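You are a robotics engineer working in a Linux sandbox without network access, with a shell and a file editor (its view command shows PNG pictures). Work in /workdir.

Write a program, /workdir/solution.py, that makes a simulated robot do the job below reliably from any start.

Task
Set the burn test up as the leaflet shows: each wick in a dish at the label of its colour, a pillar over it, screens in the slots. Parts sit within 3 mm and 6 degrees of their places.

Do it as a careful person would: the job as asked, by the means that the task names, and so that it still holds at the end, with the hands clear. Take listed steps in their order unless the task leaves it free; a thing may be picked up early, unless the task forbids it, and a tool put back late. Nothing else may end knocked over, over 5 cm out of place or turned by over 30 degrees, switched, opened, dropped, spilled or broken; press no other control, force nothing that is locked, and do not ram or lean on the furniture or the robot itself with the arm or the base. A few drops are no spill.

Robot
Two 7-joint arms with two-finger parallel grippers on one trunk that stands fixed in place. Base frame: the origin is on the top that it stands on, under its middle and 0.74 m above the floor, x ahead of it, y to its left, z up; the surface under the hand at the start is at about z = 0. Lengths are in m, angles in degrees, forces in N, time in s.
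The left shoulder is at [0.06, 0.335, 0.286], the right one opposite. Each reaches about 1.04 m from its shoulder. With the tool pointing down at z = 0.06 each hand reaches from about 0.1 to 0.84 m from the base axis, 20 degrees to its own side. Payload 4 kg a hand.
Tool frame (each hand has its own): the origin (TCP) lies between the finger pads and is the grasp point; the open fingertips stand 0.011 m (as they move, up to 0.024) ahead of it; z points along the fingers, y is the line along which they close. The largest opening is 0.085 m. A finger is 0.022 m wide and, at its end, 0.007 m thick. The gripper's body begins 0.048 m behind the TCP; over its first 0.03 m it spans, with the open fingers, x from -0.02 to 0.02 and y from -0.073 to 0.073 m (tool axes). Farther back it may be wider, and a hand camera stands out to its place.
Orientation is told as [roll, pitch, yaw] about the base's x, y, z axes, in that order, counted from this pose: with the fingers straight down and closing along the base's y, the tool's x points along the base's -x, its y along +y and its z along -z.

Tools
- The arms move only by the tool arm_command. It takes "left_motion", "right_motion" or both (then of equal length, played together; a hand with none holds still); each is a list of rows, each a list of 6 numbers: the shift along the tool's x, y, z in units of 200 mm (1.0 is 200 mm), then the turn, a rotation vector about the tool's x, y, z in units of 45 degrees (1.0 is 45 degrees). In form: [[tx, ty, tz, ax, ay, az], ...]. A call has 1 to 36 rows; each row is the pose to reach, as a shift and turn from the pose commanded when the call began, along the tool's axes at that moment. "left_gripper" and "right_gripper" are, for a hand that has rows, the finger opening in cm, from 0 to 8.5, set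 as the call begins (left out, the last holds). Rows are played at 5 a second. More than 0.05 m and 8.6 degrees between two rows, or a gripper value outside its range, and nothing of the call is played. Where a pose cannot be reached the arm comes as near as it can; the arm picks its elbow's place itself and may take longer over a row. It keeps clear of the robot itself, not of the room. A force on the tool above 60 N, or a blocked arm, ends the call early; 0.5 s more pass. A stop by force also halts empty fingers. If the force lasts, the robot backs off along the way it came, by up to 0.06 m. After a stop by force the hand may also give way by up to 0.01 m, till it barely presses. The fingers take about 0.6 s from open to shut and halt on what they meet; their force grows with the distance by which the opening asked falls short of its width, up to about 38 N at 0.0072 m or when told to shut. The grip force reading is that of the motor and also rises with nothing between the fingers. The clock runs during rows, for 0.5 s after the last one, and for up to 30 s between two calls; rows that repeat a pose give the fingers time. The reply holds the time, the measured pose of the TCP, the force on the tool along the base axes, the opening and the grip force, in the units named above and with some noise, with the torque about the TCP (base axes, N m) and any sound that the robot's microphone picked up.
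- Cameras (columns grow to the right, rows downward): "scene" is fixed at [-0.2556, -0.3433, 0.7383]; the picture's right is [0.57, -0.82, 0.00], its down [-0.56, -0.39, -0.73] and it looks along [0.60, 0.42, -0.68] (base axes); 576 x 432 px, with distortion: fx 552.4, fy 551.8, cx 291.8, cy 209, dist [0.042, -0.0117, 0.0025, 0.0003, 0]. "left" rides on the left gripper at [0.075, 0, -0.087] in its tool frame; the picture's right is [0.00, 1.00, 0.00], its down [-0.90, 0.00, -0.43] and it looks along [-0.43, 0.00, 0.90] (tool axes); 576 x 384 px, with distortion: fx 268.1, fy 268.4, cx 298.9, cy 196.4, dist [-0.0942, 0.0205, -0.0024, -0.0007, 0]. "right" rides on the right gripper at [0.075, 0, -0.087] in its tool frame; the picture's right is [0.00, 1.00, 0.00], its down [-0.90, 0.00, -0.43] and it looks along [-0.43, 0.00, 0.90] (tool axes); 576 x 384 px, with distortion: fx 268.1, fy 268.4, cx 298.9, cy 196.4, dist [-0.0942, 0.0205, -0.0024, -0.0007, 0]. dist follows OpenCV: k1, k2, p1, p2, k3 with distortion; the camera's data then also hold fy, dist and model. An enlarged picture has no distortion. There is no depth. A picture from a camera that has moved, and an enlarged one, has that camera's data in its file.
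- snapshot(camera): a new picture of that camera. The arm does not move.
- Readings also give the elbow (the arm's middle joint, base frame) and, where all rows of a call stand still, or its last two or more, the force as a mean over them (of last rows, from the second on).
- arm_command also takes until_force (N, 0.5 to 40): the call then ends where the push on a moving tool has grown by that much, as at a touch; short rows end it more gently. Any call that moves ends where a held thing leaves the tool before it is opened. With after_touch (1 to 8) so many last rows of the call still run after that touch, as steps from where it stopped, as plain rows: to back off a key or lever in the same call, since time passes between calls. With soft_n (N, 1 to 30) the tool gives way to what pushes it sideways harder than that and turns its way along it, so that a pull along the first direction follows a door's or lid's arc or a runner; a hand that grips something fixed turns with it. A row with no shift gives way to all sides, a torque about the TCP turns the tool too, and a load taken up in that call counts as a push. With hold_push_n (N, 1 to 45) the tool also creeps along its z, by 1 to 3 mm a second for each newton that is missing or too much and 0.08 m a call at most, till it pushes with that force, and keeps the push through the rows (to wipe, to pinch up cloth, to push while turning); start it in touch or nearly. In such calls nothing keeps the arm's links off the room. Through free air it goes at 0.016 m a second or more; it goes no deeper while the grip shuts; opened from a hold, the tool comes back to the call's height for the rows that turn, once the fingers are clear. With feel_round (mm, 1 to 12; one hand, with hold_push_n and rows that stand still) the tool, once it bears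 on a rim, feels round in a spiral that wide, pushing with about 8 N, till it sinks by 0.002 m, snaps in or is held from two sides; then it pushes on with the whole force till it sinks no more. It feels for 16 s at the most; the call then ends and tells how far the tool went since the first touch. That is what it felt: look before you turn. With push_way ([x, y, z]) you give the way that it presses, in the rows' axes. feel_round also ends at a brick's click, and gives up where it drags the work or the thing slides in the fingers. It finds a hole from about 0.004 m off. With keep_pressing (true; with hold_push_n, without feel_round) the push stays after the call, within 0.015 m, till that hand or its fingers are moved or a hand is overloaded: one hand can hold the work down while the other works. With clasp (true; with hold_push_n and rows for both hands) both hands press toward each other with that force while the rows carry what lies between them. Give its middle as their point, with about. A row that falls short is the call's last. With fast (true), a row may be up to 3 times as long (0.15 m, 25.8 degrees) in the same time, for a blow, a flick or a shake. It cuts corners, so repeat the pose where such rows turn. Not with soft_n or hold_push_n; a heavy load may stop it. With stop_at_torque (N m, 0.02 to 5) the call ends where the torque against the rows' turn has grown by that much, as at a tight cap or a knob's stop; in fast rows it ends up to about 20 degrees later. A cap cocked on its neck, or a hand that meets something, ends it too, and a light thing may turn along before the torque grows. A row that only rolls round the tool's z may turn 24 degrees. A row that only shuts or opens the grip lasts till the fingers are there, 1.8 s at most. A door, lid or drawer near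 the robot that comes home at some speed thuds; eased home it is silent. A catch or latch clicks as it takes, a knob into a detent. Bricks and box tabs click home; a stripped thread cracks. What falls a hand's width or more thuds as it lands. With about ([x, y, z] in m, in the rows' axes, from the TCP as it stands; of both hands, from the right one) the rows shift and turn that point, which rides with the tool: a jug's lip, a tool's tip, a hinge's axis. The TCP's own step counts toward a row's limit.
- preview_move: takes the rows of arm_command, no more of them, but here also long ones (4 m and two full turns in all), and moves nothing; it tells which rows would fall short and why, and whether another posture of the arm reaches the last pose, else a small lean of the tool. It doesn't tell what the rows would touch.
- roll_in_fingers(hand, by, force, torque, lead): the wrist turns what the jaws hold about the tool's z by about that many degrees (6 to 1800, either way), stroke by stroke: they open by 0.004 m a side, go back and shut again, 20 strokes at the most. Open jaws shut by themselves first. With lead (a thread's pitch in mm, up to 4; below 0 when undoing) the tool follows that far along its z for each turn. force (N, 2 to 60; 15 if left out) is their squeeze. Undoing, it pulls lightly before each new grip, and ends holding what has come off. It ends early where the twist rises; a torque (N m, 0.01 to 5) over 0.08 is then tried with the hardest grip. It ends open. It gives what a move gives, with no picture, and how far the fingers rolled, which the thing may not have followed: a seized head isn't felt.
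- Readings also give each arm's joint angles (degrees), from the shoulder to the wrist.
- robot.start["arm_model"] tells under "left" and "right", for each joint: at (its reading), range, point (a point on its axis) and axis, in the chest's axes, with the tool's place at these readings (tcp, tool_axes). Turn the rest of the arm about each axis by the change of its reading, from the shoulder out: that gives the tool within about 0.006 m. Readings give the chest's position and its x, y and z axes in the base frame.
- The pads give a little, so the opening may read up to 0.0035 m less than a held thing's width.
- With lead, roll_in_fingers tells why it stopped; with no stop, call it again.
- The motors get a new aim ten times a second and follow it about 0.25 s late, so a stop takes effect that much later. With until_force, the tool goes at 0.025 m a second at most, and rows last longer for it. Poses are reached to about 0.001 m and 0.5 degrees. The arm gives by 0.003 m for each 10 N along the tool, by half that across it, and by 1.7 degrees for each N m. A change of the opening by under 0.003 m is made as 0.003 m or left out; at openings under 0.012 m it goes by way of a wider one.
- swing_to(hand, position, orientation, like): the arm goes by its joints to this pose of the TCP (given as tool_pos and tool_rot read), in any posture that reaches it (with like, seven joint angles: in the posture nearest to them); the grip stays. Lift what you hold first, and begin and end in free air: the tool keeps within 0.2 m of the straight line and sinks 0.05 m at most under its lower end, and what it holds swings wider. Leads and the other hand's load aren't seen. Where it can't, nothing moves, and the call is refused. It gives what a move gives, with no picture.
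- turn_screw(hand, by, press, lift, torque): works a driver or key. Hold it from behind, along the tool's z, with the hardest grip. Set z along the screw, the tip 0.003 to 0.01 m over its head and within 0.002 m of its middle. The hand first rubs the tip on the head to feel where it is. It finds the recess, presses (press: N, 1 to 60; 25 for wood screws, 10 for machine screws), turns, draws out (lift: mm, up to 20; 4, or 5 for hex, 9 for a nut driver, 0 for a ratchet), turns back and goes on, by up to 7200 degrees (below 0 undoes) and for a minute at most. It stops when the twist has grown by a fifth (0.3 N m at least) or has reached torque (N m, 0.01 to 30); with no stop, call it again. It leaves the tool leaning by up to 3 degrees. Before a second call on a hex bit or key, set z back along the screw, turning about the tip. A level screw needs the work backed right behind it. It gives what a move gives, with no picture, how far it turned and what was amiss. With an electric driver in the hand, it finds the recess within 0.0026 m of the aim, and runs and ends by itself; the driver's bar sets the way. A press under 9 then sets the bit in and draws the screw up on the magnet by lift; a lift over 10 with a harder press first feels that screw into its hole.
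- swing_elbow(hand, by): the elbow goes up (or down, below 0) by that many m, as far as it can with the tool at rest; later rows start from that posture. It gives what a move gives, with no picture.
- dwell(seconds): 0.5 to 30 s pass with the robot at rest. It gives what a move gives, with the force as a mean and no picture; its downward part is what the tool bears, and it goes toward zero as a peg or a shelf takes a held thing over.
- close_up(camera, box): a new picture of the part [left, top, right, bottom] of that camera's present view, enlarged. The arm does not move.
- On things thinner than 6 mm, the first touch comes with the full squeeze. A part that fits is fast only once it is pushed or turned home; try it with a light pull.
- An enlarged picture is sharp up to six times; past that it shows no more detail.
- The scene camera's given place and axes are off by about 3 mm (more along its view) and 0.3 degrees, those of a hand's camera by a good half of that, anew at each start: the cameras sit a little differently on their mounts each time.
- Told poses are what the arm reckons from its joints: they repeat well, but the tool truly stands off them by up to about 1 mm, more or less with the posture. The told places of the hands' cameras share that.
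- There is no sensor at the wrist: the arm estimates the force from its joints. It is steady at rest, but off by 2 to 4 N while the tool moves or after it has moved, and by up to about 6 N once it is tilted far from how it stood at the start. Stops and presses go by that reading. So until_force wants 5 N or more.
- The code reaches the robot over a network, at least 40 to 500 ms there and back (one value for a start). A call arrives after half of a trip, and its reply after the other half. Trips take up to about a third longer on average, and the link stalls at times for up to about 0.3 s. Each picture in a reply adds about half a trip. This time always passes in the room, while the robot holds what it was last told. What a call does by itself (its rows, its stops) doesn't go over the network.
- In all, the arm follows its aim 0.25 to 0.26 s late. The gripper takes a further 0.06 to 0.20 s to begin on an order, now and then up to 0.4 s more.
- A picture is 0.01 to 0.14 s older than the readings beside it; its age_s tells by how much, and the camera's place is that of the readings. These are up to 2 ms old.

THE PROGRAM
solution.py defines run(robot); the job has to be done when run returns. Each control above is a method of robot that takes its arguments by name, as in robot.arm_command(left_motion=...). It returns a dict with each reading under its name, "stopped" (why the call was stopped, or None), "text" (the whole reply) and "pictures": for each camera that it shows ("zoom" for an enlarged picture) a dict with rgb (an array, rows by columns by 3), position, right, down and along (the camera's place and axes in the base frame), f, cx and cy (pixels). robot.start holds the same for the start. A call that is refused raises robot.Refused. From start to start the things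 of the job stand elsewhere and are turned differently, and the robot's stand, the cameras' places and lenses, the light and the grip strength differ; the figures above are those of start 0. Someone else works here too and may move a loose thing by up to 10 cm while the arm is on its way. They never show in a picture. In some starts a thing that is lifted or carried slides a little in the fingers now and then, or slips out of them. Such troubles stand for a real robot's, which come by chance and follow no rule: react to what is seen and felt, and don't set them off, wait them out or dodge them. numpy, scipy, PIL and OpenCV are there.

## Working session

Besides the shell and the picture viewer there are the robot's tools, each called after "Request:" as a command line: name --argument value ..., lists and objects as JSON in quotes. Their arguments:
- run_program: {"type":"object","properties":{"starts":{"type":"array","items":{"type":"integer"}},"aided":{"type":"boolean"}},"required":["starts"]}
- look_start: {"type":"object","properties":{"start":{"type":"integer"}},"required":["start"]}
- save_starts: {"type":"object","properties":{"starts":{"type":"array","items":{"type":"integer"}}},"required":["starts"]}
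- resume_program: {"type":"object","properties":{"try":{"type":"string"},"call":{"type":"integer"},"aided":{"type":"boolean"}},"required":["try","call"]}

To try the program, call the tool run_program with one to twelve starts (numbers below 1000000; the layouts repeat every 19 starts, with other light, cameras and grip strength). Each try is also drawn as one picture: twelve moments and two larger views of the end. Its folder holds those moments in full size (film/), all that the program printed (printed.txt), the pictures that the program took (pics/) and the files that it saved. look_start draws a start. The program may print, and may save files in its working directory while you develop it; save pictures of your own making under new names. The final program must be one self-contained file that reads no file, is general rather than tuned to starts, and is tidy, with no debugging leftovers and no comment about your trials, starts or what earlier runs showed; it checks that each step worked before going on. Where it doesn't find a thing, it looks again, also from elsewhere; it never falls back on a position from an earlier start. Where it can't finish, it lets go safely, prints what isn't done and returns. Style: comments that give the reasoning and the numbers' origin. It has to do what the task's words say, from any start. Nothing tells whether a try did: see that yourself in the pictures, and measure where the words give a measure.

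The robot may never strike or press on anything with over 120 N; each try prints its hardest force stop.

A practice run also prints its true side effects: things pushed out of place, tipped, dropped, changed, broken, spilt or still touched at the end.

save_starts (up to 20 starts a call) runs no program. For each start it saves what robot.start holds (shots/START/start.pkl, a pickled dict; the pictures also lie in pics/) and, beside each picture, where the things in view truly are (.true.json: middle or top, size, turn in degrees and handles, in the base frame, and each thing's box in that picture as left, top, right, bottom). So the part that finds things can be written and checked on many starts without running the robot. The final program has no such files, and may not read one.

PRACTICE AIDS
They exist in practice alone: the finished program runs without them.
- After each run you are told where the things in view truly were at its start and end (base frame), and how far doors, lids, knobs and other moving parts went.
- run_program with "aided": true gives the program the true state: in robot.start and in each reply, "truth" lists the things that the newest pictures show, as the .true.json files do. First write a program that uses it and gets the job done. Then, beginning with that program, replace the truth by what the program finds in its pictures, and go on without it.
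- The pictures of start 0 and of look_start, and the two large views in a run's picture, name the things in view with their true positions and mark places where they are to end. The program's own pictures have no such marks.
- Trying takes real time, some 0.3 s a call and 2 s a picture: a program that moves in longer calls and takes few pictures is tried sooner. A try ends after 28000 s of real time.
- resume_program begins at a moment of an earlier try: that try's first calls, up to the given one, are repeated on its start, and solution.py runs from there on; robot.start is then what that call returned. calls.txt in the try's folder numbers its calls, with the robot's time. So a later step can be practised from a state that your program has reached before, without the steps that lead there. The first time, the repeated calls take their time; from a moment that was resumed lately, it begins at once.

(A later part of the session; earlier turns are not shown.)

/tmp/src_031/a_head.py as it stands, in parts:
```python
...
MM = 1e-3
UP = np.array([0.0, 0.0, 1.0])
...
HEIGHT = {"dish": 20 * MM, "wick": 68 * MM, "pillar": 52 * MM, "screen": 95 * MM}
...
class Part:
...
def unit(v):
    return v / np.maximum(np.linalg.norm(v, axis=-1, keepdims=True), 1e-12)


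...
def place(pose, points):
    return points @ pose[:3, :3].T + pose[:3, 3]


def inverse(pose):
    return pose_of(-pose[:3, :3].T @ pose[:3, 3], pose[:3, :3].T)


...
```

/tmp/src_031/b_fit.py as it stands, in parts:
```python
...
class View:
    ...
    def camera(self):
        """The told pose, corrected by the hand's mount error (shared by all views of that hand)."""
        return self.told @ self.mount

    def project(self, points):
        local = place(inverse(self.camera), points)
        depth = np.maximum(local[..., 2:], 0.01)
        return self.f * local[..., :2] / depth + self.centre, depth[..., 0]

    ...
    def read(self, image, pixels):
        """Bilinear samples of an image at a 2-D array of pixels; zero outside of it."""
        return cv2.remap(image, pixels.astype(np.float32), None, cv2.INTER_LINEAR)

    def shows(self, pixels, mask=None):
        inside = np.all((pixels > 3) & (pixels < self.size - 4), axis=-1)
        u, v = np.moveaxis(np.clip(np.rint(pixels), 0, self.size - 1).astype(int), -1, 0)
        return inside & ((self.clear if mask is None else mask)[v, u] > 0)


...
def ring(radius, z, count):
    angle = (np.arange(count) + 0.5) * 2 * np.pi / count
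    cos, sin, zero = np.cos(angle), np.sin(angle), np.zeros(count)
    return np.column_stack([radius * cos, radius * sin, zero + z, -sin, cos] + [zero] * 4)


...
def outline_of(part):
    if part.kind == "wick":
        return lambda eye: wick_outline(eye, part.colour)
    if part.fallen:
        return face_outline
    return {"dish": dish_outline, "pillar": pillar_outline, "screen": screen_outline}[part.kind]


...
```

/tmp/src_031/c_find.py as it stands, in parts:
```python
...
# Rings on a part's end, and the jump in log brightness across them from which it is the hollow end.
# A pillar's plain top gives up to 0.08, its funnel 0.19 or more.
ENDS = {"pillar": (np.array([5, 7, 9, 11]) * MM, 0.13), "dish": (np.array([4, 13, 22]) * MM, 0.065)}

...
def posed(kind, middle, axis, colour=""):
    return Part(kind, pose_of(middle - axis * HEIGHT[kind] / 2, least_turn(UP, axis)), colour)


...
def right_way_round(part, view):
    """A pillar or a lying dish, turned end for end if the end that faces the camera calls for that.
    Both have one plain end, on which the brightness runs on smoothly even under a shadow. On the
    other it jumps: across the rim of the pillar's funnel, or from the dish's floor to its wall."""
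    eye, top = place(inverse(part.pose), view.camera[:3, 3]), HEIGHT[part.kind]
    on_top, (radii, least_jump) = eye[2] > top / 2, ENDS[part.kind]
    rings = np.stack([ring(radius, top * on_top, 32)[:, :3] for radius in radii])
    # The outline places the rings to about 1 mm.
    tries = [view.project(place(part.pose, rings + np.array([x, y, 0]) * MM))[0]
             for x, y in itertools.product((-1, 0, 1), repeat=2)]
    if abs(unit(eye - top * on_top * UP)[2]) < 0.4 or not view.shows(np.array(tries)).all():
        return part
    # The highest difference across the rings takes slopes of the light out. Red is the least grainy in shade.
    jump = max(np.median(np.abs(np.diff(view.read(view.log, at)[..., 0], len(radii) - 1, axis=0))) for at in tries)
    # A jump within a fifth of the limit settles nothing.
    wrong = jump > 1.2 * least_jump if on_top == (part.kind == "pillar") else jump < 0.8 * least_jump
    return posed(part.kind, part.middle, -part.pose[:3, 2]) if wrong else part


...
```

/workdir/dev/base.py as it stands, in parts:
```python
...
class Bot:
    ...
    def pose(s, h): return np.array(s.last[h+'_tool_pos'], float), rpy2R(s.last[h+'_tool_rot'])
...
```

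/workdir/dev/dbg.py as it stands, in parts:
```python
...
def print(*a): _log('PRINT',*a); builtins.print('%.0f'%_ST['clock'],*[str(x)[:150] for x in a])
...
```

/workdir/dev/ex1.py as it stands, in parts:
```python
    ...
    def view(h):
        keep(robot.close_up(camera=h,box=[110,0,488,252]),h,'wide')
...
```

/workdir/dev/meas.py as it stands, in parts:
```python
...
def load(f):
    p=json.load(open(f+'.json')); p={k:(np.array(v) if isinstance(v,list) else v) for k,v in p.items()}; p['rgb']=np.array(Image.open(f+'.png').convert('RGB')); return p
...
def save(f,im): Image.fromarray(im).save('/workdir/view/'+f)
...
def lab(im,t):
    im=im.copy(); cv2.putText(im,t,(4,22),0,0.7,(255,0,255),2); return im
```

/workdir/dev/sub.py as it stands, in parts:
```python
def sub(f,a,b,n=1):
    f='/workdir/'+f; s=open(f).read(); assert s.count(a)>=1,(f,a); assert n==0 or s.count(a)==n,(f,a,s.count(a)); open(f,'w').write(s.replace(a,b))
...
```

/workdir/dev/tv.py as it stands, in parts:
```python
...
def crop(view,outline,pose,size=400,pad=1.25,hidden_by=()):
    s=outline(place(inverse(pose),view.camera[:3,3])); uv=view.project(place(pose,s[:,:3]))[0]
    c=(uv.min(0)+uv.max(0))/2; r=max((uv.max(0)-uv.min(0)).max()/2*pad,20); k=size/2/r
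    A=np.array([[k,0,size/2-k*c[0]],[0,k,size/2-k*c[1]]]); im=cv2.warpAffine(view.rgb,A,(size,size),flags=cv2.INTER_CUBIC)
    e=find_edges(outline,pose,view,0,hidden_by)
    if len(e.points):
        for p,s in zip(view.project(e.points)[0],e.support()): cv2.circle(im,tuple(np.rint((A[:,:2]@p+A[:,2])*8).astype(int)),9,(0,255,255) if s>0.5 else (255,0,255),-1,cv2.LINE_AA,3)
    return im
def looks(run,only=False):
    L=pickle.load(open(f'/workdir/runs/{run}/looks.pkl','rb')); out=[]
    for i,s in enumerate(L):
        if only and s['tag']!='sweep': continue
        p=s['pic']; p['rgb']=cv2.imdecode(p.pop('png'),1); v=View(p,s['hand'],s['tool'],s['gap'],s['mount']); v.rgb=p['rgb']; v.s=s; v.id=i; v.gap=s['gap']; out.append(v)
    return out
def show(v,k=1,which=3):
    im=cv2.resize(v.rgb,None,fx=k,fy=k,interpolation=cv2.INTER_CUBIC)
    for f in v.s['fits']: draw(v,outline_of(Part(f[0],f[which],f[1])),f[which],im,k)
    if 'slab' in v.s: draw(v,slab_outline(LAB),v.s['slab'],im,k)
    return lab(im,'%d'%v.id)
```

```bash
cd /workdir; sed -n 200,260p runs/031_start93/log.txt | cut -c1-170; cat dev/dbg.py
```

```text
 474.4    mv#223 l [255.2 426.8  41.2] e [-0.1 -0.   0.3] 0.2deg F [-0.6  2.2  0.5] gap 38.0 q [-68  55 -20 112  -7  61 137] 
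 483.6    mv#225 l [266.2 146.9 148.7] e [-0.1  0.1  0.3] 0.1deg F [ 0.4 -0.6 -0.1] gap 38.0 q [36 39 -8 99  4 83 -4] 
 483.6   fit v76 pillar 0.93 moved [-0.6  0.2 -0.2] 0.6deg  HELD
 483.6   slab v76 0.86 n235 [0.2 0.3 0.2] 0.07deg
 485.0    mv#227 l [267.6 146.2 135.2] e [ 0.1 -0.1 -0.6] 0.1deg F [0.  0.4 0.2] gap 38.0 q [36 40 -8 99  4 81 -4] 
 485.0   fit v77 pillar 0.92 moved [-0.1  0.  -0. ] 0.1deg  HELD
 485.0   slab v77 0.86 n225 [0.3 0.4 0.2] 0.03deg
 486.1    mv#229 l [267.5 146.1 135.6] e [-0.1 -0.4 -0.3] 0.2deg F [0.1 0.5 0.3] gap 38.0 q [36 40 -8 99  4 81 -4] 
 494.0    mv#230 l [267.6 146.7  69. ] e [-0.   0.2  4.9] 0.2deg F [-0.1  1.   2.2] gap 38.0 q [ 37  47  -7 101   4  72  -5] TOUCH
 494.0   lower -> 3.2
 495.7    mv#231 l [267.7 146.6  68.9] e [ 0.1 -0.1 -0.1] 0.0deg F [0.  1.  0.6] gap 52.0 q [ 37  47  -7 101   4  72  -5] 
 497.1    mv#232 l [291.6 125.2 107.7] e [ 0.4 -0.3  0.1] 0.2deg F [-0.5  0.2 -0.1] gap 52.0 q [37 45 -8 94  4 81 -4] 
 498.7    mv#233 l [291.6 125.3 107.6] e [ 0.4 -0.2 -0. ] 0.2deg F [-0.6  0.2  0. ] gap 85.2 q [37 45 -8 94  4 81 -4] 
 498.7 INSPECT ['pillar']
 499.8    mv#234 l [291.2 125.4 159.8] e [-0.  -0.1 -0.2] 0.3deg F [-0.9  0.1 -0.6] gap 85.2 q [36 40 -8 92  4 88 -4] 
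 506.5    swing#235 l [256.5 155.6 160. ] dq 4
 511.7    swing#238 l [256.5 155.6 160. ] dq 1
 516.9    swing#241 l [256.5 155.6 160. ] dq 1
 516.9   slab v78 0.86 n867 [ 0.1  0.1 -0.1] 0.03deg
 516.9   fit v79 pillar 0.73 moved [ 1.4 -0.1  3. ] 0.5deg  CHECK n3
 516.9 PRINT A pillar is askew.
 516.9 PLAN pillar right lean -140 tilt 179 cost 3.1 [258.  155.6  50.9] -> [233.6 452.4  28.8] STATION
 526.2    swing#244 l [330. 520. 360.] dq 10
 529.7    swing#245 r [282.3 124.  160. ] dq 0
 530.8    mv#246 r [283.1 123.2 106.4] e [ 0.8 -0.8 -0.1] 0.2deg F [-0.1 -0.5  1.4] gap 85.2 q [ 39  41  -2 104 -57  49 -49] 
 530.8   fit v84 pillar 0.73 moved [ 0.6 -0.1 -0.3] 0.9deg 
 532.3    mv#248 r [282.4 125.  106.7] e [ 0.1  0.5 -0.1] 0.3deg F [-0.1 -1.6  0.9] gap 52.0 q [ 40  41  -2 104 -56  48 -50] 
 535.1    mv#249 r [262.7 150.   68.6] e [-0.3  0.3  0.4] 0.3deg F [ 0.9 -0.1  1.3] gap 52.0 q [ 42  46  -4 104 -61  42 -47] 
 536.7    mv#250 r [262.7 149.8  68.6] e [-0.3  0.1  0.4] 0.4deg F [1.1 0.2 1. ] gap 37.2 q [ 42  46  -4 104 -61  42 -47] 
 547.0    mv#252 r [245.6 440.  131.4] e [-0.4 -0.   0. ] 0.1deg F [ 0.5 -0.3  0.3] gap 37.2 q [ 51  74 -34  35 -18  61  84] 
 548.4    mv#253 r [247.  439.7  48. ] e [ 0.6 -0.1  0.1] 0.2deg F [0.3 0.4 0.4] gap 37.2 q [ 51  81 -35  35 -18  57  90] 
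 551.0    mv#254 r [246.  439.8  33.5] e [-0.4  0.  -0.4] 0.2deg F [-0.1 -0.1  1.5] gap 37.2 q [ 51  83 -35  35 -18  56  90] 
 551.0   lower -> -2.5
 552.6    mv#255 r [246.1 439.7  33.5] e [-0.3 -0.1 -0.4] 0.2deg F [ 0.  -0.2  1.7] gap 52.8 q [ 51  83 -35  35 -18  56  90] 
 554.0    mv#256 r [273.2 412.6  66.3] e [-0.1 -0.1  0.2] 0.2deg F [ 0.6 -1.2  0.2] gap 52.8 q [ 47  78 -35  40 -18  57  91] 
 555.9    mv#257 r [273.2 412.6  66. ] e [-0.1 -0.1 -0.1] 0.2deg F [ 1.  -1.1  0.4] gap 85.2 q [ 47  78 -35  40 -18  57  91] 
 555.9   fit v85 pillar 0.82 moved [-0.1  0.7 -1.1] 0.7deg 
 562.4    swing#260 r [ 440. -160.  320.] dq 1
 578.9    swing#275 l [440. 480. 320.] dq 1
 592.1 GATHER [('pillar', [232.0, 454.0, 28.0], 89), ('pillar', [236.0, -97.0, 34.0], 0), ('pillar', [265.0, -27.0, 35.0], 0), ('screen', [331.0, -26.0, 56.0], 2), ('scre
 592.1 INSPECT ['dish', 'dish', 'dish', 'red wick', 'green wick', 'blue wick']
 607.8    swing#289 l [256.5 155.6 160. ] dq 0
 613.9    swing#297 l [256.5 155.6 160. ] dq 4
 620.0    swing#305 l [256.5 155.6 160. ] dq 4
 620.0   slab v98 0.87 n866 [-0.1  0.1  0.1] 0.00deg
 620.0   fit v99 dish 0.78 moved [ 0.3  0.3 -0. ] 0.9deg  CHECK n3
 620.0   fit v100 dish 0.78 moved [0.1 0.1 0.3] 0.5deg  CHECK n3
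 620.0   fit v101 dish 0.70 moved [ 0.3 -0.4  0.6] 0.4deg  CHECK n3
 620.0   fit v102 red wick 0.82 moved [ 0.4 -0.3  0.1] 0.1deg  CHECK n3
 620.0   fit v103 green wick 0.85 moved [ 0.6 -0.4  0.6] 0.4deg  CHECK n3
 620.0   fit v104 blue wick 0.87 moved [ 0.9 -0.5  0.3] 0.6deg  CHECK n3
 624.9    swing#313 l [367.7 418.1 160. ] dq 0
 625.7    mv#314 l [367.5 417.8 148.5] e [-0.2 -0.3  0.3] 0.1deg F [-0.4  0.7  1. ] gap 85.2 q [-16  15   0 123   0  42  31] 
 625.7   fit v119 pillar 0.84 moved [-0.7 -1.  -0.7] 0.5deg 
 625.7 SURVEY [('pillar', [232.0, 453.0, 28.0], 89), ('pillar', [236.0, -97.0, 34.0], 0), ('pillar', [265.0, -27.0, 35.0], 0), ('screen', [331.0, -26.0, 56.0], 2), ('scre
 625.7 PLAN pillar left lean 40 tilt 89 cost 4.2 [231.8 453.4  27.5] -> [256.5 155.6  48. ] 
 629.1    mv#316 l [367.8 418.8 160.3] e [0.1 0.7 0.3] 0.0deg F [-1.1  0.5  0.1] gap 85.2 q [-16  14   0 122   0  44  32] 
 634.9    swing#317 l [201.6 500.8 160. ] dq 1
 636.1    mv#318 l [201.7 501.   72.3] e [ 0.1  0.2 -0.5] 0.4deg F [-0.3  0.9 -0.2] gap 85.2 q [-103   50  -22  120  -16   55  135] 
 636.1   fit v120 pillar 0.85 moved [ 0.9 -1.  -0.3] 0.2deg 
 637.6    mv#320 l [202.4 500.   72.3] e [-0.   0.2 -0.4] 0.1deg F [-0.9  0.6 -0.6] gap 52.0 q [-104   49  -22  121  -16   54  135] 


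# ======================= development logging (not part of the solution) =======================
import pickle, time, traceback, builtins
np.set_printoptions(suppress=True, linewidth=200, precision=1)
_LOG=[]; _SHOTS=[]; _ST={'clock':0,'truth':None,'job':None,'tag':''}
def _log(*a): _LOG.append('%6.1f '%_ST['clock']+' '.join(str(x) for x in a))
def _flush():
    open('log.txt','w').write('\n'.join(_LOG)+'\n'); pickle.dump(_SHOTS,open('looks.pkl','wb'))
def _mm(v): return (np.asarray(v)*1000).round(1)
class _Robot:
    def __init__(s,r): s.r=r; s.start=r.start; s.Refused=r.Refused; s.n=0
    def __getattr__(s,k):
        f=getattr(s.r,k)
        def g(**kw):
            s.n+=1
            try: rep=f(**kw)
            except s.r.Refused as e: _log('REFUSED',k,e); raise
            _ST['clock']=rep.get('clock',_ST['clock']); _ST['rep']=rep
            if 'truth' in rep and rep.get('pictures'): _ST['truth']=rep['truth']
            if k=='close_up': _ST['pic']=rep['pictures']['zoom']
            if rep.get('stopped') and 'as much as was asked' not in rep['stopped']: _log('  STOPPED',rep['stopped'][:200])
            t=rep.get('text','')
            for w in ('thud','sound','click','crack'):
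                if w in t and k!='close_up': i=t.index(w); _log('  TEXT',t[max(0,i-60):i+80].replace('\n',' ')); break
            return rep
        return g
def _true(part):
    key={'dish':'drip dish','wick':part.colour+' test wick','pillar':'pillar','screen':'draught'}[part.kind]
    c=[t for t in _ST['truth'] or [] if key in t['name']]
    if not c: return ''
    t=min(c,key=lambda t:gap_between(np.array(t['centre']),part.middle))
    return 'err %s tilt %.1f/%s'%(_mm(part.middle-t['centre']),tilt_of(part.pose),t['tilt'])+(' yaw %.1f/%s'%(np.degrees(np.arctan2(part.pose[1,0],part.pose[0,0])),t['yaw']) if part.kind=='screen' else '')
def _wrap(cls,name,after=None,before=None):
    f=getattr(cls,name)
    def g(self,*a,**k):
        if before: before(self,*a,**k)
        r=f(self,*a,**k)
        if after: after(r,self,*a,**k)
        return r
    setattr(cls,name,g)
def _fol(r,arm,goals,**k):
    goals=list(goals)
    rep=_ST['rep']; e=_mm(arm.tool[:3,3]-goals[-1][:3,3])
    if _ST['tag']!='sweep': _log('   mv#%d'%arm.robot.n,arm.hand[0],_mm(arm.tool[:3,3]),'e',e,'%.1fdeg'%turn_between(arm.tool,goals[-1]),'F',np.array(rep[arm.hand+'_contact_force']),'gap %.1f'%(arm.gap*1000),'q',arm.joints.round().astype(int),'TOUCH' if r and 'asked' in r else r or '')
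_wrap(Arm,'follow',_fol)
_wrap(Arm,'swing',lambda r,arm,pose,like:_log('   swing#%d'%arm.robot.n,arm.hand[0],_mm(pose[:3,3]),'dq %.0f'%np.abs(arm.joints-like).max()))
def _look(v,arm,*a):
    p=dict(_ST['pic']); p['png']=cv2.imencode('.jpg',p.pop('rgb'),[cv2.IMWRITE_JPEG_QUALITY,96])[1]; v.id=len(_SHOTS)
    _SHOTS.append(dict(pic=p,hand=arm.hand,tool=v.tool,gap=arm.gap,mount=arm.mount.copy(),truth=_ST['truth'],tag=_ST['tag'],fits=[]))
_wrap(Arm,'look',_look)
_refit=refit
def refit(part,views,spread,*a,**k):
    r=_refit(part,views,spread,*a,**k)
    if _ST['tag'] not in('sweep','find') and not _ST.get('quiet'):
        _log('  fit v%d'%views[0].id,part.name,'%.2f'%r[1],'moved',_mm(r[0].middle-part.middle),'%.1fdeg'%turn_between(r[0].pose,part.pose),_true(r[0]))
        for v in views: _SHOTS[v.id]['fits'].append((part.kind,part.colour,part.pose.copy(),r[0].pose.copy(),spread,a))
    return r
_in_fingers=in_fingers
def in_fingers(part,view):
    _ST['quiet']=1; r=_in_fingers(part,view); _ST['quiet']=0
    _log('  fit v%d'%view.id,part.name,'%.2f'%r[1],'moved',_mm(r[0].middle-part.middle),'%.1fdeg'%turn_between(r[0].pose,part.pose),_true(r[0]),'HELD')
    _SHOTS[view.id]['fits'].append((part.kind,part.colour,part.pose.copy(),r[0].pose.copy(),None,None)); return r
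_find_parts=find_parts
def find_parts(*a):
    _ST['tag']='find'; r=_find_parts(*a); _ST['tag']=''; return r
_find_strays=find_strays
def find_strays(*a):
    _ST['tag']='find'; r=_find_strays(*a); _ST['tag']=''; _log('  strays',a[0],[(_mm(p.middle).round().tolist(),round(tilt_of(p.pose))) for p in r]); return r
_fit=fit
def fit(outline,pose,views,*a,**k):
    r=_fit(outline,pose,views,*a,**k)
    if _ST['job'] and outline is _ST['job'].outline:
        _log('  slab v%d %.2f n%d'%(views[0].id,score_of(r[1]),len(r[1].points)),_mm(r[0][:3,3]-pose[:3,3]),'%.2fdeg'%turn_between(r[0],pose))
        for v in views: _SHOTS[v.id]['slab']=r[0]
    elif _ST['tag']=='check':
        g=_ST['seats'].pop(0); p=Part(g.kind,r[0],g.colour); q=Part(g.kind,pose,g.colour)
        _log('  fit v%d'%views[0].id,p.name,'%.2f'%score_of(r[1]),'moved',_mm(p.middle-q.middle),'%.1fdeg'%turn_between(p.pose,pose),_true(p),'CHECK n%d'%len(views))
        for v in views: _SHOTS[v.id]['fits'].append((p.kind,p.colour,pose.copy(),r[0].copy(),a[0],a[1:]))
    return r
def _tag(t): return lambda *a,**k:_ST.update(tag=t)
_wrap(Job,'sweep',_tag(''),_tag('sweep'))
def _surv(r,job):
    _ST['job']=job; _log('SURVEY',[(p.name,_mm(p.middle).round().tolist(),round(tilt_of(p.pose))) for p in job.loose]); _flush()
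    pickle.dump(dict(slabs=job.slabs,mounts={a.hand:a.mount for a in job.arms},loose=[(p.kind,p.pose,p.colour) for p in job.loose]),open('state%d.pkl'%job.surveys,'wb'))
_wrap(Job,'survey',_surv)
_wrap(Job,'gather',lambda r,job,*a:(_ST.update(job=job),_log('GATHER',[(p.name,_mm(p.middle).round().tolist(),round(tilt_of(p.pose))) for p in job.loose])))
def _tr(job,plan,seats,*a): seat=seats.get(plan.goal); _ST['tag']=plan.part.name; _log('PLAN',plan.part.name,plan.arm.hand,'lean',plan.lean,'tilt %.0f cost %.1f'%(tilt_of(plan.source),plan.cost),_mm(plan.part.middle),'->',_mm(plan.goal.middle),'' if seat else 'STATION'); _flush()
_wrap(Job,'transfer',None,_tr)
_wrap(Job,'lower',lambda r,*a,**k:_log('  lower -> %.1f'%(r*1000)))
_wrap(Job,'inspect',lambda *a:_ST.update(tag=''),lambda job,seats,*a:(_log('INSPECT',[s.name for s in seats]),_ST.update(tag='check',seats=[job.on_slab(s) for s in seats])))
def print(*a): _log('PRINT',*a); builtins.print('%.0f'%_ST['clock'],*[str(x)[:150] for x in a])
_run=run
def run(robot):
    if 'left' not in robot.start.get('pictures',{}):
        robot.start['pictures']={h:robot.snapshot(camera=h)['pictures'][h] for h in HANDS}
    try: _run(_Robot(robot))
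    except BaseException: _log(traceback.format_exc()); raise
    finally: _flush()
```

```bash
cd /workdir; cat > /tmp/e93.py <<'E'
exec(open('/workdir/dev/tv.py').read())
V=looks('031_start93')
ims=[]
for i in (18,73,74,75,76,85,119,120):
    v=V[i]; f=v.s['fits'][-1]; P=f[3]; part=Part('pillar',P)
    eye, top = place(inverse(part.pose), v.camera[:3, 3]), HEIGHT['pillar']
    on_top,(radii,lj)=eye[2]>top/2,ENDS['pillar']
    rings = np.stack([ring(radius, top * on_top, 32)[:, :3] for radius in radii])
    tries = [v.project(place(part.pose, rings + np.array([x, y, 0]) * MM))[0] for x, y in itertools.product((-1, 0, 1), repeat=2)]
    el=abs(unit(eye - top * on_top * UP)[2])
    jump = max(np.median(np.abs(np.diff(v.read(v.log, at)[..., 0], len(radii) - 1, axis=0))) for at in tries)
    print(i,'on_top',on_top,'el %.2f'%el,'shows',v.shows(np.array(tries)).all(),'jump %.3f'%jump,'axis',P[:3,2].round(2))
    ims.append(lab(crop(v,outline_of(part),P,380),str(i)))
save('a.png',np.vstack([np.hstack(ims[:4]),np.hstack(ims[4:])]))
E
python3 /tmp/e93.py
```

```text
18 on_top False el 0.56 shows True jump 0.507 axis [-1.    0.09  0.  ]
73 on_top False el 0.59 shows True jump 0.371 axis [-0.99  0.1   0.02]
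74 on_top False el 0.58 shows True jump 0.123 axis [ 0.01 -1.    0.01]
75 on_top True el 0.31 shows True jump 0.282 axis [-0.    1.    0.01]
76 on_top True el 0.09 shows True jump 0.064 axis [ 0.01 -0.01  1.  ]
85 on_top False el 0.30 shows True jump 0.374 axis [-0.71  0.71  0.01]
119 on_top False el 0.55 shows True jump 0.586 axis [-0.7   0.71  0.02]
120 on_top True el 0.30 shows True jump 0.017 axis [-0.7   0.71  0.02]
```

View /workdir/view/a.png

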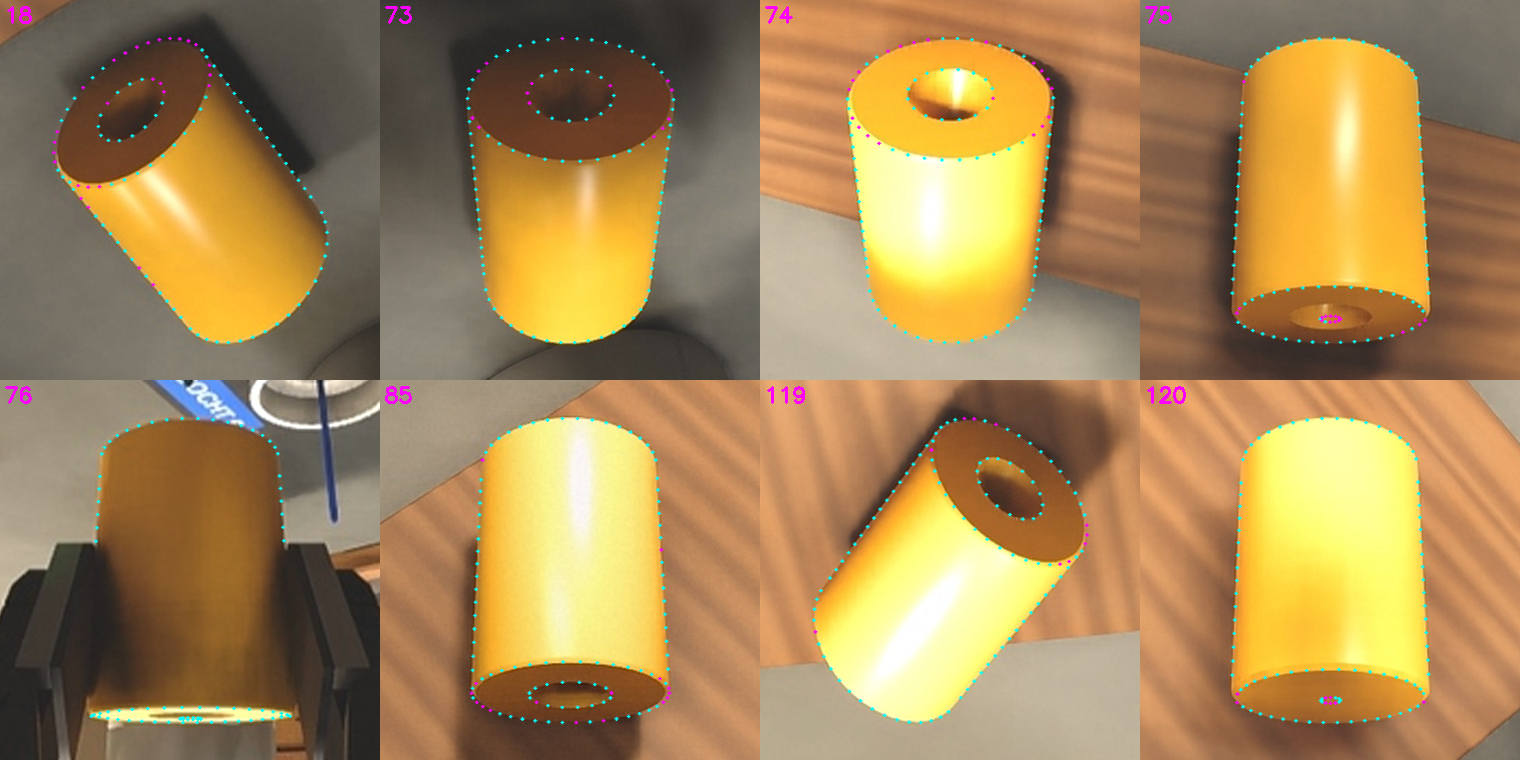

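```bash
cd /workdir; time python3 dev/ends.py; cat > /tmp/ev.py <<'E'
import pickle,numpy as np,cv2,itertools
from scipy import ndimage
D=pickle.load(open('/tmp/ends.pkl','rb'))
def rd(log,r,x,y):
    a=np.linspace(0,2*np.pi,32,endpoint=False)
    X=(r[:,None]*np.cos(a)+x)*2+40; Y=(r[:,None]*np.sin(a)+y)*2+40
    return np.stack([ndimage.map_coordinates(log[...,c],[Y,X],order=1) for c in range(3)],-1)
R=np.array([5,7,9,11.])
for d in D:
    T=np.array([np.abs(np.diff(rd(d['log'],R,x,y),3,axis=0))[0] for x,y in itertools.product((-1,0,1),repeat=2)])
    d['T']=T
    d['r']=np.median(T[...,0],axis=1).max(); d['g']=np.median(T[...,1],axis=1).max(); d['b']=np.median(T[...,2],axis=1).max()
    d['red']=np.median(d['rgb'][20:60,20:60,0]); d['green']=np.median(d['rgb'][20:60,20:60,1])
pickle.dump(D,open('/tmp/ends2.pkl','wb'))
D.sort(key=lambda d:max(d['r'],d['g']))
print(len(D))
sel=[d for d in D if max(d['r'],d['g'])>0.06 and min(d['r'],d['g'])<0.27]
print(len(sel))
ims=[]
for d in sel[-96:]:
    im=cv2.resize(np.ascontiguousarray(d['rgb']).astype(np.uint8),(128,128))
    cv2.putText(im,'%.2f %.2f'%(d['r'],d['g']),(2,12),0,0.42,(0,255,255),1); cv2.putText(im,'e%.2f R%d'%(d['el'],d['red']),(2,124),0,0.42,(0,255,255),1); ims.append(im)
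while len(ims)%12: ims.append(ims[0]*0)
cv2.imwrite('/workdir/view/a.png',np.vstack([np.hstack(ims[i:i+12]) for i in range(0,len(ims),12)])[...,::-1])
E
python3 /tmp/ev.py
```

```text
734 128
734
27
real	0m15.884s
user	0m12.773s
sys	0m1.348s
```

View /workdir/view/a.png

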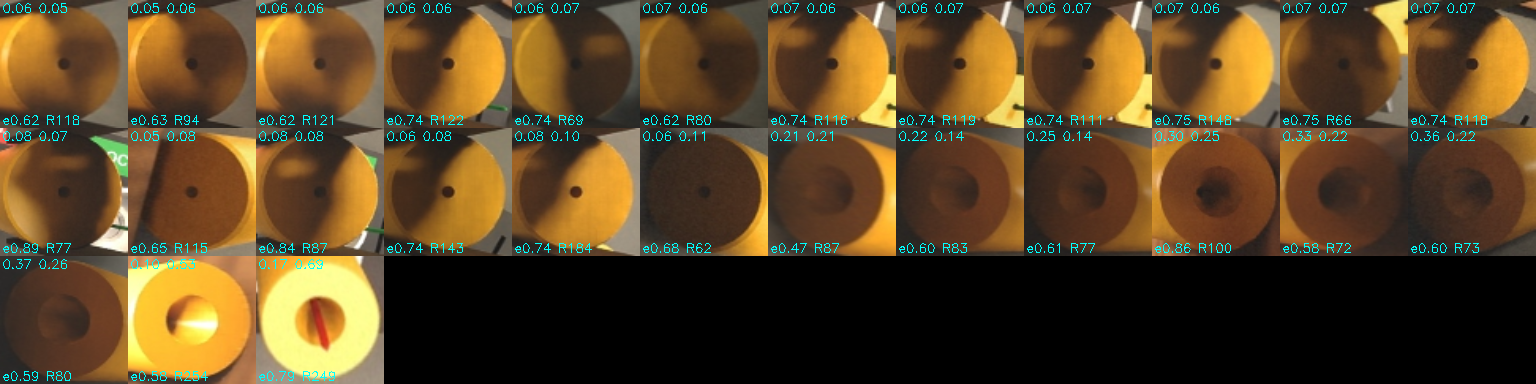

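```bash
cd /workdir; cat > /tmp/ev2.py <<'E'
import pickle,numpy as np
D=pickle.load(open('/tmp/ends2.pkl','rb'))
for name,f in dict(meanabs=lambda T:np.median(T[...,:2].mean(-1),axis=1).max(),mx=lambda T:np.median(T[...,:2].max(-1),axis=1).max()).items():
    v=np.sort([f(d['T']) for d in D]); print(name,v[(v>0.07)&(v<0.35)].round(3))
lo=[d for d in D if d['el']<0.4]; print(len(lo),np.sort([np.median(d['T'][...,:2].mean(-1),axis=1).max() for d in lo]).round(2))
E
python3 /tmp/ev2.py; sed -n 1,400p runs/031_start94/log.txt | grep -n "PLAN\|PRINT\|lower\|HELD" | sed -n 25,75p | cut -c1-150
```

```text
meanabs [0.072 0.073 0.075 0.076 0.09  0.09  0.165 0.201 0.209 0.277 0.283 0.293
 0.294 0.316 0.32  0.323 0.331]
mx [0.071 0.071 0.071 0.072 0.073 0.074 0.076 0.076 0.079 0.079 0.08  0.08
 0.083 0.087 0.088 0.089 0.092 0.094 0.106 0.111 0.225 0.228 0.25  0.303
 0.329 0.345]
3 [0.03 0.37 0.42]
183: 461.1   fit v68 red wick 0.92 moved [ 0. -0. -0.] 0.1deg  HELD
187: 466.1   lower -> -0.7
198: 488.8 PLAN pillar left lean -60 tilt 90 cost 3.3 [ 177.  -221.7   18.5] -> [174. 430.  27.] STATION
208: 538.7   lower -> -0.6
213: 543.8 PLAN pillar left lean 0 tilt 0 cost 0.3 [ 255.1 -119.4   35. ] -> [185.1  32.5  48. ] 
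222: 562.4   fit v78 pillar 0.90 moved [ 0.1  0.8 -0.6] 0.1deg  HELD
225: 563.9   fit v79 pillar 0.90 moved [ 0.1  0.1 -0.2] 0.1deg  HELD
229: 572.8   lower -> -0.7
240: 595.8 PLAN pillar left lean 10 tilt 0 cost 0.5 [ 291.  -183.1   35. ] -> [242.  114.8  48. ] 
248: 612.3   fit v87 pillar 0.85 moved [ 0.1  0.8 -0.4] 0.1deg  HELD
251: 613.8   fit v88 pillar 0.88 moved [-0.   0.2 -0.2] 0.1deg  HELD
255: 622.7   lower -> -0.5
266: 647.0 PLAN pillar right lean -20 tilt 0 cost 0.8 [174.1 429.1  26. ] -> [298.9 197.1  48. ] 
275: 671.0   fit v96 pillar 0.87 moved [ 0.2  0.2 -0.1] 0.2deg  HELD
278: 672.4   fit v97 pillar 0.82 moved [-0.  -0.1 -0.2] 0.1deg  HELD
282: 680.8   lower -> 12.2
284: 682.0   fit v98 pillar 0.88 moved [-0.2 -0.1  0.1] 1.8deg  HELD
287: 683.1   fit v99 pillar 0.90 moved [-3.7 -1.7 -4.2] 7.0deg  HELD
291: 691.6   lower -> 9.1
293: 692.7   fit v100 pillar 0.89 moved [-0.  -0.   0.3] 0.2deg  HELD
296: 694.0   fit v101 pillar 0.88 moved [0.  0.1 0.2] 0.0deg  HELD
300: 702.6   lower -> 9.2
302: 703.6   fit v102 pillar 0.87 moved [ 0.  -0.   0.1] 0.1deg  HELD
305: 704.7   fit v103 pillar 0.88 moved [0. 0. 0.] 0.0deg  HELD
309: 713.3   lower -> 9.3
311: 714.4   fit v104 pillar 0.91 moved [-0.  -0.   0.1] 0.0deg  HELD
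314: 715.5   fit v105 pillar 0.89 moved [ 0. -0. -0.] 0.0deg  HELD
318: 723.9   lower -> 9.8
320: 725.1   fit v106 pillar 0.85 moved [0.6 0.3 0.5] 0.8deg  HELD
323: 726.2   fit v107 pillar 0.91 moved [-0.2 -0.1 -0. ] 0.6deg  HELD
327: 734.6   lower -> 10.2
329: 735.6   fit v108 pillar 0.91 moved [0.3 0.1 0.4] 0.1deg  HELD
332: 736.7   fit v109 pillar 0.91 moved [-0.   0.   0.3] 0.0deg  HELD
336: 745.2   lower -> 10.3
340: 764.7   lower -> -1.5
344: 769.8 PRINT Trouble: the pillar does not go in
356: 855.5 PRINT A red wick is not at its place.
361: 855.5 PLAN red wick right lean 60 tilt 67 cost 4.0 [276.  168.8  39.9] -> [298.9 197.1  53. ] 
370: 899.2   fit v138 red wick 0.72 moved [ 0.5 -0.  -0.3] 0.6deg  HELD
373: 902.7   fit v139 red wick 0.71 moved [ 0.1 -0.1 -0.1] 0.3deg  HELD
377: 907.6   lower -> 0.8
388: 928.1 PLAN pillar right lean -20 tilt 0 cost 0.8 [172.  433.9  26. ] -> [298.9 197.1  48. ] 
396: 952.1   fit v147 pillar 0.89 moved [-0.4 -0.  -0.3] 0.2deg  HELD
399: 953.6   fit v148 pillar 0.84 moved [ 0.   0.1 -0.2] 0.2deg  HELD
```

```bash
cd /workdir; python3 - <<'E'
exec(open('/workdir/dev/sub.py').read())
sub('src/c_find.py','''# A pillar's plain top gives up to 0.08, its funnel 0.19 or more.
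ENDS = {"pillar": (np.array([5, 7, 9, 11]) * MM, 0.13), "dish": (np.array([4, 13, 22]) * MM, 0.065)}''','''# A pillar's plain top gives up to 0.11, its funnel 0.22 or more.
ENDS = {"pillar": (np.array([5, 7, 9, 11]) * MM, 0.16), "dish": (np.array([4, 13, 22]) * MM, 0.07)}''')
sub('src/c_find.py','''    # The highest difference across the rings takes slopes of the light out. Red is the least grainy in shade.
    jump = max(np.median(np.abs(np.diff(view.read(view.log, at)[..., 0], len(radii) - 1, axis=0))) for at in tries)
''','''    # The highest difference across the rings takes slopes of the light out. Red shows it in shade,
    # green where red is burnt out; blue is too grainy on a yellow part.
    jumps = np.abs(np.diff([view.read(view.log, at)[..., :2] for at in tries], len(radii) - 1, axis=1))
    jump = np.median(jumps.max(axis=(1, 3)), axis=1).max()
''')
E
cat > /tmp/e94.py <<'E'
exec(open('/workdir/dev/tv.py').read())
V=looks('031_start93')
for i in (18,73,74,75,76,85,119,120):
    v=V[i]; part=Part('pillar',v.s['fits'][-1][3]); r=right_way_round(part,v); q=posed('pillar',part.middle,-part.pose[:3,2]); r2=right_way_round(q,v)
    print(i,r is part,r2 is q)
V=looks('031_start94')
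ims=[cv2.resize(show(V[i]),(500,400)) for i in (69,70,71,72,96,97,98,99,100)]
save('a.png',np.vstack([np.hstack(ims[i:i+3]) for i in (0,3,6)]))
E
python3 /tmp/e94.py; sed -n 175,197p runs/031_start94/log.txt | cut -c1-150;  sed -n 266,292p runs/031_start94/log.txt | cut -c1-150
```

```text
18 True False
73 True False
74 True False
75 True True
76 True True
85 True True
119 True False
120 True True
 449.3   fit v66 red wick 0.94 moved [-0.7 -1.1 -0.3] 0.6deg 
 450.9    mv#201 l [295.3 396.3 126. ] e [ 0.1 -0.2  0.2] 0.1deg F [ 0.   1.9 -2. ] gap 18.5 q [-15  24   1 120   0  56   1] 
 453.5    mv#202 l [278.1 392.   78.9] e [-0.1  0.  -0.1] 0.2deg F [-0.6  2.7 -2.7] gap 18.5 q [-15  29   1 126   0  46   1] 
 455.4    mv#203 l [278.1 391.8  79. ] e [-0.1 -0.2 -0. ] 0.1deg F [-0.7  2.7 -2.9] gap 2.3 q [-15  29   1 126   0  46   1] 
 459.4    mv#204 l [302.3 194.7 130.4] e [-0.2  0.2  0.1] 0.3deg F [-0.1  1.3 -2. ] gap 2.3 q [ 19  27 -16 114   9  60  -5] 
 459.4   fit v67 red wick 0.88 moved [ 0.2  0.3 -0.3] 0.3deg  HELD
 459.4   slab v67 0.89 n237 [-0.4 -0.2  0.2] 0.01deg
 461.1    mv#206 l [302.3 194.3 110.3] e [ 0.2  0.2 -0.3] 0.1deg F [-0.6  2.6 -2. ] gap 2.3 q [ 19  30 -16 115   9  57  -6] 
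 461.1   fit v68 red wick 0.92 moved [ 0. -0. -0.] 0.1deg  HELD
 461.1   slab v68 0.87 n209 [-0.5 -0.   0.1] 0.03deg
 462.2    mv#208 l [302.4 194.3 110.8] e [0.4 0.1 0.2] 0.3deg F [-0.3  2.5 -1.9] gap 2.3 q [ 19  30 -16 115   9  57  -6] 
 466.1    mv#209 l [302.1 194.5  88.9] e [0.1 0.3 1.5] 0.1deg F [0.3 1.5 1.4] gap 2.3 q [ 20  33 -15 116  10  53  -6] 
 466.1   lower -> -0.7
 467.7    mv#210 l [302.2 194.6  87.8] e [0.2 0.4 0.4] 0.1deg F [ 0.8  1.8 -2.7] gap 17.9 q [ 20  33 -15 116  10  53  -6] 
 469.1    mv#211 l [317.2 184.4 134.4] e [ 0.6 -0.   0.2] 0.1deg F [-0.1  1.5 -1.2] gap 17.9 q [ 19  29 -16 110   8  63  -5] 
 471.2    mv#212 l [316.6 184.  133.8] e [ 0.  -0.4 -0.4] 0.1deg F [ 0.2  2.  -0.9] gap 85.2 q [ 19  29 -16 110   8  63  -5] 
 471.2 INSPECT ['red wick']
 472.1    mv#213 l [316.4 184.3 160.4] e [-0.2 -0.1  0.4] 0.1deg F [-0.5  1.2 -1.4] gap 85.2 q [ 19  26 -16 109   7  67  -4] 
 478.1    swing#214 l [298.9 197.1 160. ] dq 2
 483.4    swing#217 l [298.9 197.1 160. ] dq 5
 488.8    swing#220 l [298.9 197.1 160. ] dq 4
 488.8   slab v69 0.84 n589 [-0.4 -0.1  0. ] 0.00deg
 488.8   fit v70 red wick 0.85 moved [ 0.2 -1.   0.6] 0.5deg  CHECK n3
 647.0 PLAN pillar right lean -20 tilt 0 cost 0.8 [174.1 429.1  26. ] -> [298.9 197.1  48. ] 
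 652.4    swing#289 l [330. 520. 360.] dq 11
 656.4    swing#290 r [179.6 408.7 160. ] dq 2
 657.5    mv#291 r [179.8 409.5  97.8] e [ 0.2  0.8 -0.3] 0.2deg F [-2.9 -1.1  0.8] gap 85.2 q [76 59 -3 52 -9 51 32] 
 657.5   fit v95 pillar 0.86 moved [ 0.3  0.6 -0.1] 0.2deg 
 659.0    mv#293 r [179.7 409.5  97.6] e [-0.1 -0.  -0.5] 0.3deg F [-2.8  0.1 -0.7] gap 52.4 q [76 59 -3 52 -9 51 32] 
 662.0    mv#294 r [175.3 426.1  50.6] e [-0.2  0.2 -0.4] 0.3deg F [-1.3 -1.7  0.2] gap 52.4 q [77 65 -3 48 -9 49 32] 
 664.1    mv#295 r [175.5 426.1  50.9] e [ 0.   0.2 -0.1] 0.3deg F [-1.5 -1.6  0.2] gap 38.0 q [77 65 -3 48 -9 49 32] 
 671.0    mv#296 r [294.9 195.4 156.2] e [-0.3  0.1  0.1] 0.2deg F [0.4 2.3 1.1] gap 38.0 q [ 93  38  32  91  -7  41 -40] 
 671.0   fit v96 pillar 0.87 moved [ 0.2  0.2 -0.1] 0.2deg  HELD
 671.0   slab v96 0.83 n79 [0.1 0.1 0.1] 0.01deg
 672.4    mv#298 r [294.9 195.7 142.1] e [-0.6 -0.1 -0.7] 0.2deg F [-0.9  2.5  0.7] gap 38.0 q [ 93  39  31  92  -8  39 -39] 
 672.4   fit v97 pillar 0.82 moved [-0.  -0.1 -0.2] 0.1deg  HELD
 672.4   slab v97 0.82 n71 [-0.   0.1  0.1] 0.01deg
 673.5    mv#300 r [295.2 195.9 142.6] e [-0.2  0.1 -0.4] 0.2deg F [-0.4  1.8  0.1] gap 38.0 q [ 92  39  31  92  -8  39 -39] 
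 680.8    mv#301 r [295.4 196.7  85.2] e [-0.   0.9 13.7] 0.2deg F [-1.2  1.7  0.1] gap 38.0 q [ 92  44  30  94 -11  32 -38] TOUCH
 680.8   lower -> 12.2
 682.0    mv#302 r [295.1 195.8 148.1] e [-0.3 -0.9  0.1] 0.1deg F [-1.2 -0.3  0.2] gap 38.0 q [ 93  38  32  91  -9  40 -39] 
 682.0   fit v98 pillar 0.88 moved [-0.2 -0.1  0.1] 1.8deg  HELD
 682.0   slab v98 0.83 n74 [ 0.1 -0.2  0. ] 0.02deg
 683.1    mv#304 r [294.  193.2 142.9] e [-0.9 -1.2  0.1] 0.3deg F [-1.1  0.9  0.7] gap 38.0 q [ 95  38  33  94  -8  36 -40] 
 683.1   fit v99 pillar 0.90 moved [-3.7 -1.7 -4.2] 7.0deg  HELD
 683.1   slab v99 0.83 n71 [ 0.3 -0.1  0.1] 0.04deg
 684.2    mv#306 r [296.  193.9 147.5] e [ 0.5 -0.8  0.8] 0.4deg F [-0.6  2.3 -0.7] gap 38.0 q [103  39  39  99  -4  28 -46] 
 691.6    mv#307 r [295.8 195.2  85.8] e [ 0.3  0.5 11.9] 0.6deg F [-1.   1.8  1.2] gap 38.0 q [101  45  36 102  -6  20 -47] TOUCH
 691.6   lower -> 9.1
 692.7    mv#308 r [296.1 193.8 152.1] e [ 0.3 -1.4  0.4] 0.6deg F [-1.1  0.9 -0.4] gap 38.0 q [102  38  39  99  -4  29 -46] 
```

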